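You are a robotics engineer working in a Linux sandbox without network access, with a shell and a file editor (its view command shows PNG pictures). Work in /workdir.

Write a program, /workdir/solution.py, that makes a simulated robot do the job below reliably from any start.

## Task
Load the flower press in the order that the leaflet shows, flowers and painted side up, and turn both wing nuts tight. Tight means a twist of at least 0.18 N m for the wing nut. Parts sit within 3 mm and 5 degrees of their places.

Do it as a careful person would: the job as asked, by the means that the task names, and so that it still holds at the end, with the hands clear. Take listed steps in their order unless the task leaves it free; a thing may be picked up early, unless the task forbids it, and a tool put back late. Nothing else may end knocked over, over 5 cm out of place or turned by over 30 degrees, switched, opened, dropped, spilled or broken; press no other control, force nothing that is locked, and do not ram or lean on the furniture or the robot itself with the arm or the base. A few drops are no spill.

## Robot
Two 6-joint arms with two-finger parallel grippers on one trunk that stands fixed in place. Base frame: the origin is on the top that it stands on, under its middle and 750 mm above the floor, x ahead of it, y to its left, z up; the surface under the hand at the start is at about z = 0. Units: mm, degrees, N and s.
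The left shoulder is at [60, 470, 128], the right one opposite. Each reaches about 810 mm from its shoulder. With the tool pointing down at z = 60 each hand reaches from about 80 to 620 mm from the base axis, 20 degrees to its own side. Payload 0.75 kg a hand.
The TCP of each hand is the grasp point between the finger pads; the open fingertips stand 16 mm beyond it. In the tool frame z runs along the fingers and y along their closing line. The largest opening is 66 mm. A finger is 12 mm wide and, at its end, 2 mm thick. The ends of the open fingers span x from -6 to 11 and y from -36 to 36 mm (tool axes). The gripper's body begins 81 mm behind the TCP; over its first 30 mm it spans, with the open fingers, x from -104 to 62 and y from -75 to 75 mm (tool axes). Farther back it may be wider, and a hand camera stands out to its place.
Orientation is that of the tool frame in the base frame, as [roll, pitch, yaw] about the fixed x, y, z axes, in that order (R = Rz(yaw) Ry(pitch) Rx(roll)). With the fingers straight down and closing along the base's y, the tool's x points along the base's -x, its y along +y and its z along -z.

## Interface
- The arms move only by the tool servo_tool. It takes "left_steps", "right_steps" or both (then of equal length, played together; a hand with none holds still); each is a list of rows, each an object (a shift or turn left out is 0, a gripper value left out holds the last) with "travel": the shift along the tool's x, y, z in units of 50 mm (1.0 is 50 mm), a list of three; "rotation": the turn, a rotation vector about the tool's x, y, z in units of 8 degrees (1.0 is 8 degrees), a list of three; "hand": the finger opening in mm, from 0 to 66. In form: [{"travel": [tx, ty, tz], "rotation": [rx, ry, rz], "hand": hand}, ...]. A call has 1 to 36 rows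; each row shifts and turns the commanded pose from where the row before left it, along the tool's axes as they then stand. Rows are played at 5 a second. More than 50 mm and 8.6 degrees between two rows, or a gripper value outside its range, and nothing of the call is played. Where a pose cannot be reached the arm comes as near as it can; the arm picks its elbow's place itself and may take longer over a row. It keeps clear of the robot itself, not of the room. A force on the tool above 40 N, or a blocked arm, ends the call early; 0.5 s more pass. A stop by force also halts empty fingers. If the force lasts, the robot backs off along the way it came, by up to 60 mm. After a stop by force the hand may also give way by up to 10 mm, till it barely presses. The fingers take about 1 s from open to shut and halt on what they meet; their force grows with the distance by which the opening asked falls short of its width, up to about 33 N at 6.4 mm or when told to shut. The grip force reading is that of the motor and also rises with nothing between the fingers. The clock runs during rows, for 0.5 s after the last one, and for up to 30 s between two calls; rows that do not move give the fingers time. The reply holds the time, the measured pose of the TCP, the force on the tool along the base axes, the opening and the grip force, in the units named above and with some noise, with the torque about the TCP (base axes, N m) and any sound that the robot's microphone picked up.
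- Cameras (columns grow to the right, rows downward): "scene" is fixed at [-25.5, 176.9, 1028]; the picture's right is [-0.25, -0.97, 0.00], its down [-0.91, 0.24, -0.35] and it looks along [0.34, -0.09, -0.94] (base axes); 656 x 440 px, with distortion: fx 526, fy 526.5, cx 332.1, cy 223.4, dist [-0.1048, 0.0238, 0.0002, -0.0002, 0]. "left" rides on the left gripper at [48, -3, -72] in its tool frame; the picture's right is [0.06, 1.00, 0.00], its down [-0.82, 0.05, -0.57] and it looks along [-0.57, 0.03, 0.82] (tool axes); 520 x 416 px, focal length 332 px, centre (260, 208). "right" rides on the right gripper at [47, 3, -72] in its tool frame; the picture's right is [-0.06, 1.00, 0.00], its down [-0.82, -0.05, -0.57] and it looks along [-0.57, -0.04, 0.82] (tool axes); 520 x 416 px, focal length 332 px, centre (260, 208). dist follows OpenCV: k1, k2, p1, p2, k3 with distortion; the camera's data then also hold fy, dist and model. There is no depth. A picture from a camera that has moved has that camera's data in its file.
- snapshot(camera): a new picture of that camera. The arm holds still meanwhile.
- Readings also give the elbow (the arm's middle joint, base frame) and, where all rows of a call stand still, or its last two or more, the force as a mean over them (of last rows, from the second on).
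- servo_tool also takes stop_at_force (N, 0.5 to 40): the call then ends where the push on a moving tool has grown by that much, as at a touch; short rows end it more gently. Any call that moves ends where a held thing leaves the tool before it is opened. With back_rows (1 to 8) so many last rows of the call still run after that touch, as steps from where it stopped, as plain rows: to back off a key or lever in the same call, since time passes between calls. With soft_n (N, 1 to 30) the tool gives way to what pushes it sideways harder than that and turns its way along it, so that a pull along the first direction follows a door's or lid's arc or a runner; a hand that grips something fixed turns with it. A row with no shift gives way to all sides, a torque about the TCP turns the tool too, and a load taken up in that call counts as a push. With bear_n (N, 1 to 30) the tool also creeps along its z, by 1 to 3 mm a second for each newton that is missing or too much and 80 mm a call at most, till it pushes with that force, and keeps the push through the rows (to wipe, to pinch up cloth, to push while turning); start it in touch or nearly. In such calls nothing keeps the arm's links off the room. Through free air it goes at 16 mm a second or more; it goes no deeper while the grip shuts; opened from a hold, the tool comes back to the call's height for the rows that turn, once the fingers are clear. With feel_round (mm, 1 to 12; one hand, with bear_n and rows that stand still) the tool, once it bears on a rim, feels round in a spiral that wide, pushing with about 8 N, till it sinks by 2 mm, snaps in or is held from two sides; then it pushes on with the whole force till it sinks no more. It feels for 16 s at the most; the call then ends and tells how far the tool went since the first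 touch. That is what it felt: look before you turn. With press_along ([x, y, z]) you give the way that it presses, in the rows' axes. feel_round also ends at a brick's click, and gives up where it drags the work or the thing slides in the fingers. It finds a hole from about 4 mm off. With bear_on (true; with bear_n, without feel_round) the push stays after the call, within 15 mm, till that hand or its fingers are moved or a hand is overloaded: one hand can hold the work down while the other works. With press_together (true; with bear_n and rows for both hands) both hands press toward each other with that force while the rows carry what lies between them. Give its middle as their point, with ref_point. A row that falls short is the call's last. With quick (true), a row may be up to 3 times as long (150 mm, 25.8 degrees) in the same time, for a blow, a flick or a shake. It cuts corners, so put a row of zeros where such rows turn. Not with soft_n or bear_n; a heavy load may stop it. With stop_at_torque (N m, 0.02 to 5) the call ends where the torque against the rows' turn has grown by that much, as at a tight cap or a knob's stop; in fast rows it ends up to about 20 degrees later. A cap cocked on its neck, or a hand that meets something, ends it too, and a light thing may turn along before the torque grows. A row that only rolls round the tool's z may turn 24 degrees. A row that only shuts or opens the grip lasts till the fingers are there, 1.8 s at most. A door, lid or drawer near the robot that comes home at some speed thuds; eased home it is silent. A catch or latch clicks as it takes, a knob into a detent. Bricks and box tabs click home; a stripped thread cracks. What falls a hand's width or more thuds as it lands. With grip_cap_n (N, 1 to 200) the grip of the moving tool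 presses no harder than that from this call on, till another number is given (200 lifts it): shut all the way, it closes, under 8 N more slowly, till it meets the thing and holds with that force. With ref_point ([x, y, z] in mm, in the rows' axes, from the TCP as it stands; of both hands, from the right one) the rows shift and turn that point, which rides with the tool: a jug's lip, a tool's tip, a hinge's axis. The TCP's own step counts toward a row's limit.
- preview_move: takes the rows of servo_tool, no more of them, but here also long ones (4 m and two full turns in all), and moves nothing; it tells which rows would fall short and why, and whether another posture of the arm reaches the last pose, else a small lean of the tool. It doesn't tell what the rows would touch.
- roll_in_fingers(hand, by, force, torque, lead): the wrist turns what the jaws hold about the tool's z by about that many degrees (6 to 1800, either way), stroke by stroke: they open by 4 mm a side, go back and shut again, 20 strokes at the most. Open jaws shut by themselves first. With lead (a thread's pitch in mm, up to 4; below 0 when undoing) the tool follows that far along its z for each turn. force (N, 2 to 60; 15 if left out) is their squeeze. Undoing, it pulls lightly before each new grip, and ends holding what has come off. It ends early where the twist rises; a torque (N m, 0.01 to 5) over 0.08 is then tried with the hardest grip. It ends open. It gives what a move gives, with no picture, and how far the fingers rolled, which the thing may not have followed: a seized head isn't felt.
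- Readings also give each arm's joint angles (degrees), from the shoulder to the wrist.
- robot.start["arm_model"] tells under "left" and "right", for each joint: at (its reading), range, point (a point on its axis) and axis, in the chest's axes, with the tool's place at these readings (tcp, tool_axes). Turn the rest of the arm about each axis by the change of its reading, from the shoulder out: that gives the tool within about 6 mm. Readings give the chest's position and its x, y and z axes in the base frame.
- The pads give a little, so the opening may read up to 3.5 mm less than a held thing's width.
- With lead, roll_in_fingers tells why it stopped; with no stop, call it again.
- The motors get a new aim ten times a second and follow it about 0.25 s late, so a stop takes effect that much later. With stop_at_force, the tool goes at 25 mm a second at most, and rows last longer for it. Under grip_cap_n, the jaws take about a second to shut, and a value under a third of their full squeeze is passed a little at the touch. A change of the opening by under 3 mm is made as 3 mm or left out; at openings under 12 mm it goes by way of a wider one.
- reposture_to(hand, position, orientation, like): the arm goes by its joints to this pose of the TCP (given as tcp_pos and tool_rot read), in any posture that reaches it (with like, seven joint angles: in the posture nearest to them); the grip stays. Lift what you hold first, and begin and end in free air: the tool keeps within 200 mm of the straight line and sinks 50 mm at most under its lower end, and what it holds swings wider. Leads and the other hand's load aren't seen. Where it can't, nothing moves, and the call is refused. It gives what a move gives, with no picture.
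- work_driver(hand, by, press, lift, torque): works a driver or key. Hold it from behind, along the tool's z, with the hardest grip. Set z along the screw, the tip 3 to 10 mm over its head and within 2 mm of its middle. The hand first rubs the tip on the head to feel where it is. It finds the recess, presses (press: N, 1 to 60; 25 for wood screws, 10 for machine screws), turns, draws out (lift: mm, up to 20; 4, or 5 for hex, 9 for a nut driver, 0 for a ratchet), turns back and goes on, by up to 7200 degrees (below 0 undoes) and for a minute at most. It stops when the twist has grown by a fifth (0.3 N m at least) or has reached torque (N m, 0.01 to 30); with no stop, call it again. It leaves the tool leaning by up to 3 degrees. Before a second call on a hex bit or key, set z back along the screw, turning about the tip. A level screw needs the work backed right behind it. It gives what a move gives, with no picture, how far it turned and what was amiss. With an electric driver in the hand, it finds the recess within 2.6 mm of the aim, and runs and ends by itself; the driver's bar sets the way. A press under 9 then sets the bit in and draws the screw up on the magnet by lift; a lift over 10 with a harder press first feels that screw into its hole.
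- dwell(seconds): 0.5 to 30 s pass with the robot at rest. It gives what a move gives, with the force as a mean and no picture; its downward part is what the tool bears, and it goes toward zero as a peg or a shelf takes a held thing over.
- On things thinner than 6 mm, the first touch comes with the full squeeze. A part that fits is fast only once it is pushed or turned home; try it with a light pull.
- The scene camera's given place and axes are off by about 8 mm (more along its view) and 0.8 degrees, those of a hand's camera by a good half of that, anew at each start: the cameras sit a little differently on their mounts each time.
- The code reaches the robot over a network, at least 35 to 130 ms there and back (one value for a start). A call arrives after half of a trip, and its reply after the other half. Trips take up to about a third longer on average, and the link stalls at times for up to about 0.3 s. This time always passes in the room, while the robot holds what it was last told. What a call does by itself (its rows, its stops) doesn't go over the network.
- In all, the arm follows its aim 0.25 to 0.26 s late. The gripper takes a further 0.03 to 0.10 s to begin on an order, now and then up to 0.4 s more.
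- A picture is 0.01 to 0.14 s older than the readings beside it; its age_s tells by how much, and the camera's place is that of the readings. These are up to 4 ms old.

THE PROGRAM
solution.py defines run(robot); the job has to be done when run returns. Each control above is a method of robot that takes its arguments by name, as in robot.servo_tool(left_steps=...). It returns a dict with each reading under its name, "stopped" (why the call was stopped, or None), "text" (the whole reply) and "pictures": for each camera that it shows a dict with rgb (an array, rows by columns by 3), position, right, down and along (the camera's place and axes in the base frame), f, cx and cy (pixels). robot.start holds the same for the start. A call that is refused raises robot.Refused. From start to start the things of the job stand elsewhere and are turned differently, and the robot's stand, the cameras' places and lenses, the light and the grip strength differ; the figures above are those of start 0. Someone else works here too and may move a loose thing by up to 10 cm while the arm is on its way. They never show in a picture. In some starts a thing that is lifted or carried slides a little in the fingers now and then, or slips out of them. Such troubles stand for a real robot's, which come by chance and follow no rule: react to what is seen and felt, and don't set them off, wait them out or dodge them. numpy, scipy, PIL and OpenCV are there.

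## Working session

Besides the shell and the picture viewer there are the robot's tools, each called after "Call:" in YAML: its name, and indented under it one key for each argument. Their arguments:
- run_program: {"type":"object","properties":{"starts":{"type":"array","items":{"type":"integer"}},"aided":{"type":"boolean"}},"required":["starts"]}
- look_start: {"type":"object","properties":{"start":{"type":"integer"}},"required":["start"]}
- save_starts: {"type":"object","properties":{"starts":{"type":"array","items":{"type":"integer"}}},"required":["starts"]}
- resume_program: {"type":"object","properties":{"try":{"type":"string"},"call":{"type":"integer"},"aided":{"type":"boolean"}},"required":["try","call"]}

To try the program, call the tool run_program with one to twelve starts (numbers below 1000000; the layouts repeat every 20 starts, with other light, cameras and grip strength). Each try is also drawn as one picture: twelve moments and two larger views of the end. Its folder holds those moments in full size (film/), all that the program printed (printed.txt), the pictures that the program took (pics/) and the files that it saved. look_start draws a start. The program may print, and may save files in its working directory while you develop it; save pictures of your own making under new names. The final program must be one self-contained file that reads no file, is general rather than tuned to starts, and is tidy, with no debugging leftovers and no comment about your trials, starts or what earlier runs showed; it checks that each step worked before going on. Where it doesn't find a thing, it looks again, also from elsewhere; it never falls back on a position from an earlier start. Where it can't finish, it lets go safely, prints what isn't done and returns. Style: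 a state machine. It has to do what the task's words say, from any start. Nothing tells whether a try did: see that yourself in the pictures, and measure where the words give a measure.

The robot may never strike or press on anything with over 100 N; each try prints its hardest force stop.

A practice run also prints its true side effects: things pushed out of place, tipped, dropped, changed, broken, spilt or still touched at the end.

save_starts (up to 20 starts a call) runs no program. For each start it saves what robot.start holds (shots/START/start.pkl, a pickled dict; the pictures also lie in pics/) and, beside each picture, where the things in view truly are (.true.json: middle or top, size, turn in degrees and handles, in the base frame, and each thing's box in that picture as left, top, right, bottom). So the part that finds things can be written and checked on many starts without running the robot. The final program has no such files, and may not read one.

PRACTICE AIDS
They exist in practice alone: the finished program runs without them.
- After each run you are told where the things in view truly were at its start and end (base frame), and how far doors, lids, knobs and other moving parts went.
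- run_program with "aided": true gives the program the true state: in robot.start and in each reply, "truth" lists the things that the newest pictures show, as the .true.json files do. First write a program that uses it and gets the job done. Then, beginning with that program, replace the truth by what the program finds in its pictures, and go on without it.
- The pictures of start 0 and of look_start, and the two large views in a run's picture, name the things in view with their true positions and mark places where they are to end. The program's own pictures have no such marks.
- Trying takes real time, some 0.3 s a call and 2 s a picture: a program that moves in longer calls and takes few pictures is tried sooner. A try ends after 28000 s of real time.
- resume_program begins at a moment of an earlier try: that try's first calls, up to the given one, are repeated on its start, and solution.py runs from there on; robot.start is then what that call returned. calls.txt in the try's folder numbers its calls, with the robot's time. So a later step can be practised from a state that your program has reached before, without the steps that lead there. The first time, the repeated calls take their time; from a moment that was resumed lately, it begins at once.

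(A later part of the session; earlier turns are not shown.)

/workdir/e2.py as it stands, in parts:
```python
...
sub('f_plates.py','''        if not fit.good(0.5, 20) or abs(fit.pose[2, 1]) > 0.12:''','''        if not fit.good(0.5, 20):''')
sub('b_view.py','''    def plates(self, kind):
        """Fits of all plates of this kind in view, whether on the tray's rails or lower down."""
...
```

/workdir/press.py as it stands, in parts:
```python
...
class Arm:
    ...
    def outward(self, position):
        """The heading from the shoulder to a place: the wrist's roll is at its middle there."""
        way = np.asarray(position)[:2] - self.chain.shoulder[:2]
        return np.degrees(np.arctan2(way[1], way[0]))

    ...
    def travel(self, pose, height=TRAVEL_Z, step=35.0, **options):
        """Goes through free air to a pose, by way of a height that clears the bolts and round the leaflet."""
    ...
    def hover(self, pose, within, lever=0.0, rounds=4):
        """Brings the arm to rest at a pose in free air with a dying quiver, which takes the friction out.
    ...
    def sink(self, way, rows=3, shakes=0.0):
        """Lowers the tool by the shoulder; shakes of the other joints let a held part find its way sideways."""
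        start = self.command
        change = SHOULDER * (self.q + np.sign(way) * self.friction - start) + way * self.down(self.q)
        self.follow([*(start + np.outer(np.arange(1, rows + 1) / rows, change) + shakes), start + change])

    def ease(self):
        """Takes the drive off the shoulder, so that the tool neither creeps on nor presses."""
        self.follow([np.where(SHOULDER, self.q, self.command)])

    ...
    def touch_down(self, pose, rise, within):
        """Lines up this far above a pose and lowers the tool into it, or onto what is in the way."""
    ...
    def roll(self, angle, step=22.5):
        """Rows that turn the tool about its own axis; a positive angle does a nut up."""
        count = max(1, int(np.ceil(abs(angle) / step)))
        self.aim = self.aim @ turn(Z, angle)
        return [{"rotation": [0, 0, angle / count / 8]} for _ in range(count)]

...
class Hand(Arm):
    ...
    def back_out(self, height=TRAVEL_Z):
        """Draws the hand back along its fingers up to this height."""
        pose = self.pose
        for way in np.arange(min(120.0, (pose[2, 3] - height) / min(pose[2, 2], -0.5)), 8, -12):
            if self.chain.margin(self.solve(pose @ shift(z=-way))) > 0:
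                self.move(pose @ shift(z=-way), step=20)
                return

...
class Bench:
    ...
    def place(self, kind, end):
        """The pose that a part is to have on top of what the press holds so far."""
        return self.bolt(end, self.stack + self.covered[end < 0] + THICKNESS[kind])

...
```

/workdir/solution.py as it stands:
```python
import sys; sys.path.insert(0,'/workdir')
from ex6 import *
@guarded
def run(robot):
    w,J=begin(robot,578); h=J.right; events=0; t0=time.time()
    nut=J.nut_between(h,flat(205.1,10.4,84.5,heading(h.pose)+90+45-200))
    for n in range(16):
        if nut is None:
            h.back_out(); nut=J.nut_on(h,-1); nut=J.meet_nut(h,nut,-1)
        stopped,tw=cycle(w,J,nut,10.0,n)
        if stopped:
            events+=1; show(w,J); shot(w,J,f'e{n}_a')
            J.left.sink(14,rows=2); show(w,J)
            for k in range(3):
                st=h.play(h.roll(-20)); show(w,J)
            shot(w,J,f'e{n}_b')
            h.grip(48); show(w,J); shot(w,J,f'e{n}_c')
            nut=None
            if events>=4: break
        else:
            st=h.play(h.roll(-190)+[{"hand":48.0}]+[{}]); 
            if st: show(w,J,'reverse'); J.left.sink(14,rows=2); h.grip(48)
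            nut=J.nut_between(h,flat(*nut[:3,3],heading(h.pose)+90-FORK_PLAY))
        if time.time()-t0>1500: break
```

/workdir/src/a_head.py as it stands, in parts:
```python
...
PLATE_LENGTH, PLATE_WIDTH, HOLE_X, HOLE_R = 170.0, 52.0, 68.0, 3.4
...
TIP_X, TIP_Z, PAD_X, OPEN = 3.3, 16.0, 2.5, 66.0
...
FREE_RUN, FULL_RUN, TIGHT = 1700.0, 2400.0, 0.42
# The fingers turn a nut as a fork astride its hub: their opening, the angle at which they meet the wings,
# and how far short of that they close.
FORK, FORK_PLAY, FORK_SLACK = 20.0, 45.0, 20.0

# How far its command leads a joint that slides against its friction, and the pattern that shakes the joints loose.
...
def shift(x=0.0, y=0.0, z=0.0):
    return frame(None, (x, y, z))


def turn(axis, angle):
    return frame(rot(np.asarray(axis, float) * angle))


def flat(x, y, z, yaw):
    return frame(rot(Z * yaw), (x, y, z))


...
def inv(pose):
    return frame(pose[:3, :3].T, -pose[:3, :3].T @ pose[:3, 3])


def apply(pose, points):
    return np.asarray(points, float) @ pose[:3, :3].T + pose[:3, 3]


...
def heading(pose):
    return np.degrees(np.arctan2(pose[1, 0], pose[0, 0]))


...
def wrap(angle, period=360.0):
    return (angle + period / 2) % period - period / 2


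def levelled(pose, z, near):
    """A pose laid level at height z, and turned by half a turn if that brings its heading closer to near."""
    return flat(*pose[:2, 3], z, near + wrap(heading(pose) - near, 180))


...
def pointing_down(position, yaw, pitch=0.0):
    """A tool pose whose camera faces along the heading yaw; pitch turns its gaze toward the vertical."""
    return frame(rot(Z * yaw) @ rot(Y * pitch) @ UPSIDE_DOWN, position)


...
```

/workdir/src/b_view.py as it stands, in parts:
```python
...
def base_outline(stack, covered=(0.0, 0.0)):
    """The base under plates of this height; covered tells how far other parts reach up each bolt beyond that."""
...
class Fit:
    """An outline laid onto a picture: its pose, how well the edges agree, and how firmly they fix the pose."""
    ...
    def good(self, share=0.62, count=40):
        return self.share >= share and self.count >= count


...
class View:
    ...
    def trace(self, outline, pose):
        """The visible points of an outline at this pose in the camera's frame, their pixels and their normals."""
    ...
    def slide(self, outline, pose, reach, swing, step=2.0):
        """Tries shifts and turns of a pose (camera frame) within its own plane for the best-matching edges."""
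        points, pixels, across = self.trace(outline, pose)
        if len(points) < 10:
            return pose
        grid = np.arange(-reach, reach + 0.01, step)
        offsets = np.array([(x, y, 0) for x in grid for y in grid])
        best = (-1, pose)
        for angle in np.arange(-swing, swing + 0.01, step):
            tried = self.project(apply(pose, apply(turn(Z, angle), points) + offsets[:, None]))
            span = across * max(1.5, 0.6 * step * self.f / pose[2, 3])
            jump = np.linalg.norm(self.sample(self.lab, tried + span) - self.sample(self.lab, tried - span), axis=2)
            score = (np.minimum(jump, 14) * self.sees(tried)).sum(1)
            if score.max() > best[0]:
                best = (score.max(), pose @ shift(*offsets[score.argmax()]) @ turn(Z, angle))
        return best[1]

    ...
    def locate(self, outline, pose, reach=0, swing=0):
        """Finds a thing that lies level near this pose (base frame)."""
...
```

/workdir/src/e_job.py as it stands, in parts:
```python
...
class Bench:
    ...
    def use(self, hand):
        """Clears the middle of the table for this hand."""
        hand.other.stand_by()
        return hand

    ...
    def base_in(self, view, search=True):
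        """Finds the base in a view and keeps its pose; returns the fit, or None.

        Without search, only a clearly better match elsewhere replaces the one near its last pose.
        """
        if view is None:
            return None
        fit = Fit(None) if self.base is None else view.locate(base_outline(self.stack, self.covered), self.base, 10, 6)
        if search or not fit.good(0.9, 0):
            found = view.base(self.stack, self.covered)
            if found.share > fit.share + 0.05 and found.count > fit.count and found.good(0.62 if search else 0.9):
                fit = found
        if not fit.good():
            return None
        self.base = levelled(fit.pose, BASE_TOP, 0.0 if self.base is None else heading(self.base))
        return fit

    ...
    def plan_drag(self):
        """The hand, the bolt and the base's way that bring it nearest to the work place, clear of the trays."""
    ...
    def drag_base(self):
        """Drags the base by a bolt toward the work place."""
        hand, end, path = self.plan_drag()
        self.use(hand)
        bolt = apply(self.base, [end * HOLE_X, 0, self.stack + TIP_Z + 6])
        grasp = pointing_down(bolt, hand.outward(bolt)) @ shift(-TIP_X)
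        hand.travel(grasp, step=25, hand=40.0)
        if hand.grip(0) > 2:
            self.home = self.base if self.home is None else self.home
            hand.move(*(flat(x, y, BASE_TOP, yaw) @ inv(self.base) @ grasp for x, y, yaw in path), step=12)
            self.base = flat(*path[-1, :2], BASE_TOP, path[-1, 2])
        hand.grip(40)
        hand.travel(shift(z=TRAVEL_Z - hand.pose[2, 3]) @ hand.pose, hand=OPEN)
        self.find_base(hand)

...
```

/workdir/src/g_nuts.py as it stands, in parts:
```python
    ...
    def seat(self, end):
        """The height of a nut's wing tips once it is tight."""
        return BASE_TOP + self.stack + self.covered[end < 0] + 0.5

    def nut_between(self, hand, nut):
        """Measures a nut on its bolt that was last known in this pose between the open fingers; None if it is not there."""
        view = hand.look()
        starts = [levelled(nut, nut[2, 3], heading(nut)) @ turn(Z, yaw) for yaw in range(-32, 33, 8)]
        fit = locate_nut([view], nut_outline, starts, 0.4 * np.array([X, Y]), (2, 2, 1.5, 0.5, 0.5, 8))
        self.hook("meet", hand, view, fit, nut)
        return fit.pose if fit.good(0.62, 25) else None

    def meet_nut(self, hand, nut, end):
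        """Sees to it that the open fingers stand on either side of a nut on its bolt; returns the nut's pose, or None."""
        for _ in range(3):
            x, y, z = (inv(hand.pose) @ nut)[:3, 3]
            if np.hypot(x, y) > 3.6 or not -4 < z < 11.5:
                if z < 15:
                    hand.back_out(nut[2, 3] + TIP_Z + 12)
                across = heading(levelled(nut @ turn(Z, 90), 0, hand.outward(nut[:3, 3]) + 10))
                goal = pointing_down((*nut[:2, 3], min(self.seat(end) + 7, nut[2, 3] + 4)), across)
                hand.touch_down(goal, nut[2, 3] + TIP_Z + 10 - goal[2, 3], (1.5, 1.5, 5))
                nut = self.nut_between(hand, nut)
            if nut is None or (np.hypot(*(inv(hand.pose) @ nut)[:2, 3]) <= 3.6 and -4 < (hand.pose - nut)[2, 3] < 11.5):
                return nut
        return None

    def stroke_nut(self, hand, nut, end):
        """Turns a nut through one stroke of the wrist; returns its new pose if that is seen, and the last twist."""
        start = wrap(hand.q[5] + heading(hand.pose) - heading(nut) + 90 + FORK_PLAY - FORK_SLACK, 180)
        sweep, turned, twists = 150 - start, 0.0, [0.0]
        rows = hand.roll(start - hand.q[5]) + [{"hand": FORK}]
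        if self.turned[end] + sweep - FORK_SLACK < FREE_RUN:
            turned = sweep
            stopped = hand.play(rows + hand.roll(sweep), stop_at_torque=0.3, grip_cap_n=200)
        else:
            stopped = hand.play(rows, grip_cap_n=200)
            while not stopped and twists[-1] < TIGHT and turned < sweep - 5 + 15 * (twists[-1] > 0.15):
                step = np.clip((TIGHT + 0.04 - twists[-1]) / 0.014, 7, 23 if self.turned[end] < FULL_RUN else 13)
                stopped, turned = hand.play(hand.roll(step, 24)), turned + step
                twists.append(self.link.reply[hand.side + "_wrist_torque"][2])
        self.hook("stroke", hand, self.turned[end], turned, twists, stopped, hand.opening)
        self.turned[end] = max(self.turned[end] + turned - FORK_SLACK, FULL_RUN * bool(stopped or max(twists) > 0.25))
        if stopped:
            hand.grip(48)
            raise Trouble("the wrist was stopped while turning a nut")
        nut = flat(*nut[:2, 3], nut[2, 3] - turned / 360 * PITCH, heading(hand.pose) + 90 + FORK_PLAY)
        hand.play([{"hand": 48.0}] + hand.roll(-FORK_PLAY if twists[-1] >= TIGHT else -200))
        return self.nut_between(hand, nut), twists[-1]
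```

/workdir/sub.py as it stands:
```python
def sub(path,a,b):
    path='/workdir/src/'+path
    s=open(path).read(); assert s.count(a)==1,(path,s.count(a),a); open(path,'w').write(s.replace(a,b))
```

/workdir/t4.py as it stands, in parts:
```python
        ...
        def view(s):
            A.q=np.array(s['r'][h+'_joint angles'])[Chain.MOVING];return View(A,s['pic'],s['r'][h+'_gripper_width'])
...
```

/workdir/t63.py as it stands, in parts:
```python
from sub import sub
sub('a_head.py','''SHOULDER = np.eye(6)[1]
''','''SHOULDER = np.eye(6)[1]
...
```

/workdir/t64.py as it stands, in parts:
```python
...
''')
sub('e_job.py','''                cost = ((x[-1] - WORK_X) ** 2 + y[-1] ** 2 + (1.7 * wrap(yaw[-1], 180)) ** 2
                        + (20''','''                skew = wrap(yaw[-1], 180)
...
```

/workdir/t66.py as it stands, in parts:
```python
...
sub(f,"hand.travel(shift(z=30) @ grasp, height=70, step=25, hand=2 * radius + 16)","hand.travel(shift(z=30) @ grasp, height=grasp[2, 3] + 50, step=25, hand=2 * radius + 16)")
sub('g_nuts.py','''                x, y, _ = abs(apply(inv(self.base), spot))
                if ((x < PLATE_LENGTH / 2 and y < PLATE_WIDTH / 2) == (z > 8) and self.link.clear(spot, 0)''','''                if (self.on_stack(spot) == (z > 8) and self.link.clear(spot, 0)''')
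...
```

```bash
cd /workdir && cp -r src old/src_054 && cat > t82.py <<'E'
from sub import sub
sub('g_nuts.py','''        """Sees to it that the open fingers stand on either side of a nut on its bolt; returns the nut's pose, or None."""
        for _ in range(3):
            x, y, z = (inv(hand.pose) @ nut)[:3, 3]
            if np.hypot(x, y) > 3.6 or not -4 < z < 11.5:
                if z < 15:
                    hand.back_out(nut[2, 3] + TIP_Z + 12)
                across = heading(levelled(nut @ turn(Z, 90), 0, hand.outward(nut[:3, 3]) + 10))
                goal = pointing_down((*nut[:2, 3], min(self.seat(end) + 7, nut[2, 3] + 4)), across)
                hand.touch_down(goal, nut[2, 3] + TIP_Z + 10 - goal[2, 3], (1.5, 1.5, 5))
                nut = self.nut_between(hand, nut)
            if nut is None or (np.hypot(*(inv(hand.pose) @ nut)[:2, 3]) <= 3.6 and -4 < (hand.pose - nut)[2, 3] < 11.5):
                return nut
        return None
''','''        """Brings the open fingertips beside a nut's hub, clear of its washer; returns the nut's pose, or None."""
        lowest = 1 - np.clip(nut[2, 3] - self.seat(end) - 1.5, 0, 3)
        for _ in range(6):
            x, y, z = (inv(hand.pose) @ nut)[:3, 3]
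            if np.hypot(x, y) > 3.6 or z > 12:
                if z < 15:
                    hand.back_out(nut[2, 3] + TIP_Z + 12)
                across = heading(levelled(nut @ turn(Z, 90), 0, hand.outward(nut[:3, 3]) + 10))
                hand.touch_down(pointing_down((*nut[:2, 3], nut[2, 3] + lowest + 3), across), TIP_Z + 8, (1.5, 1.5, 5))
            elif lowest < z < FORK_SHALLOW:
                return nut
            else:
                hand.sink(z - lowest - 1.5, rows=1)
                hand.ease()
            nut = self.nut_between(hand, nut)
            if nut is None:
                break
        return None
''')
sub('g_nuts.py','''            while not stopped and twists[-1] < TIGHT and turned < sweep - 5 + 15 * (twists[-1] > 0.15):
''','''            while (not stopped and twists[-1] < TIGHT and turned < sweep - 5 + 15 * (twists[-1] > 0.15)
                   and (hand.pose - nut)[2, 3] < FORK_SHALLOW + 2):
''')
sub('a_head.py','''# The fingers turn a nut as a fork astride its hub: their opening, the angle at which they meet the wings,
# and how far short of that they close.
FORK, FORK_PLAY, FORK_SLACK = 20.0, 45.0, 20.0
''','''# The fingers turn a nut as a fork astride its hub: their opening, the angle at which they meet the wings,
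# how far short of that they close, and the most that the tool stands over the nut (higher, a tip can cross the hub).
FORK, FORK_PLAY, FORK_SLACK, FORK_SHALLOW = 20.0, 45.0, 20.0, 5.0
''')
sub('e_job.py','''        fit = Fit(None) if self.base is None else view.locate(base_outline(self.stack, self.covered), self.base, 10, 6)
''','''        fit, outline = Fit(None), base_outline(self.stack, self.covered)
        for aside, reach in ((0, 10), (0, 0), (4, 0), (-4, 0)):
            if self.base is not None and not fit.good(0.72):
                fit = max(fit, view.locate(outline, self.base @ shift(y=aside), reach, 6), key=lambda fit: fit.count)
''')
sub('e_job.py','''        """Drags the base by a bolt toward the work place."""
        hand, end, path = self.plan_drag()
        self.use(hand)
        bolt = apply(self.base, [end * HOLE_X, 0, self.stack + TIP_Z + 6])
        grasp = pointing_down(bolt, hand.outward(bolt)) @ shift(-TIP_X)
        hand.travel(grasp, step=25, hand=40.0)
''','''        """Drags the base by a bolt toward the work place, with a finger behind the bolt."""
        hand, end, path = self.plan_drag()
        self.use(hand)
        bolt = apply(self.base, [end * HOLE_X, 0, self.stack + TIP_Z + 8])
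        x, y, _ = apply(flat(*path[-1, :2], 0, path[-1, 2]), X * end * HOLE_X) - bolt
        swing = wrap(np.degrees(np.arctan2(x, -y)) - hand.outward(bolt), 180)
        grasp = pointing_down(bolt, hand.outward(bolt) + swing) @ shift(-TIP_X)
        hand.travel(grasp, step=25, hand=40.0)
        hand.hover(grasp, (2, 4, 5), rounds=2)
''')
sub('b_view.py','''        points, pixels, across = self.trace(outline, pose)
        if len(points) < 10:
            return pose
''','''        points, _, across = self.trace(outline, pose)
        if len(points) < 10:
            return pose
''')
E
python3 t82.py && ./build.sh && cat build.sh final.py sub.py && python3 final.py; cp stub.py solution.py; cat solution.py
```

```text
#!/bin/bash
cd /workdir; cat src/*.py > press.py
"""builds solution.py from src without the dev lines, and lints it"""
import ast,glob,re,sys
text=''.join(open(f).read() for f in sorted(glob.glob('/workdir/src/*.py')))
text=''.join(l for l in text.splitlines(True) if 'self.hook(' not in l and '# dev' not in l)
text=re.sub(r'\n{4,}','\n\n\n',text)
text=re.sub(r'([^\n])\n\n(# -{20})',r'\1\n\n\n\2',text)
tree=ast.parse(text)
for f in ast.walk(tree):
    if isinstance(f,ast.FunctionDef):
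        st={n.id for n in ast.walk(f) if isinstance(n,ast.Name) and isinstance(n.ctx,ast.Store)}|{a.arg for a in f.args.args}
        ld={n.id for n in ast.walk(f) if isinstance(n,ast.Name) and isinstance(n.ctx,ast.Load)}
        un=st-ld-{'_','self'}
        if un: print('unused in',f.name,un)
words=re.findall(r'\w+',text)
import collections,builtins
c=collections.Counter(words)
for n in ast.walk(tree):
    if isinstance(n,(ast.FunctionDef,ast.ClassDef)) and c[n.name]<2 and not n.name.startswith('__'): print('never used',n.name)
    if isinstance(n,ast.Name) and isinstance(n.ctx,ast.Store) and c[n.id]<2 and n.id!='_': print('never used',n.id)
    if isinstance(n,ast.Attribute) and c[n.attr]<2 and isinstance(n.value,ast.Name) and n.value.id in('self','hand','view'): print('lone attribute',n.attr)
defined={n.id for n in ast.walk(tree) if isinstance(n,ast.Name) and isinstance(n.ctx,ast.Store)}|{n.name for n in ast.walk(tree) if isinstance(n,(ast.FunctionDef,ast.ClassDef))}|{n.arg for n in ast.walk(tree) if isinstance(n,ast.arg)}|set(dir(builtins))|{'np','cv2','collections','itertools','linear_sum_assignment','trouble'}
print('undefined',{n.id for n in ast.walk(tree) if isinstance(n,ast.Name)}-defined)
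print('long',[i+1 for i,l in enumerate(text.splitlines()) if len(l)>125],'lines',text.count('\n'))
open('/workdir/solution.py','w').write(text)
def sub(path,a,b):
    path='/workdir/src/'+path
    s=open(path).read(); assert s.count(a)==1,(path,s.count(a),a); open(path,'w').write(s.replace(a,b))
unused in outline {'eye'}
undefined set()
long [1603, 1777] lines 2034
import sys; sys.path.insert(0,'/workdir')
from hk import *
def run(robot): go(robot)
```

```bash
cd /workdir && python3 - <<'E'
from sub import sub
sub('g_nuts.py','''hand.roll(-FORK_PLAY if twists[-1] >= TIGHT else -200))''','''hand.roll(-FORK_PLAY if twists[-1] >= TIGHT or hand.q[5] < 50 else -200))''')
E
./build.sh; python3 final.py; sed -n '1603p;1777p' solution.py; cp stub.py solution.py
```

```text
unused in outline {'eye'}
undefined set()
long [1603, 1777] lines 2034
                near = [rough.pose[:3, 3] for lower in (0, 10) if all(views) for rough in views[1].rings(kind, spot[2] - lower)]
            hand.travel(flat(*spot[:2], TRAVEL_Z + 12, hand.outward(spot)) @ pointing_down(-15 * X, swing), hand=OPEN, rest=2)
```

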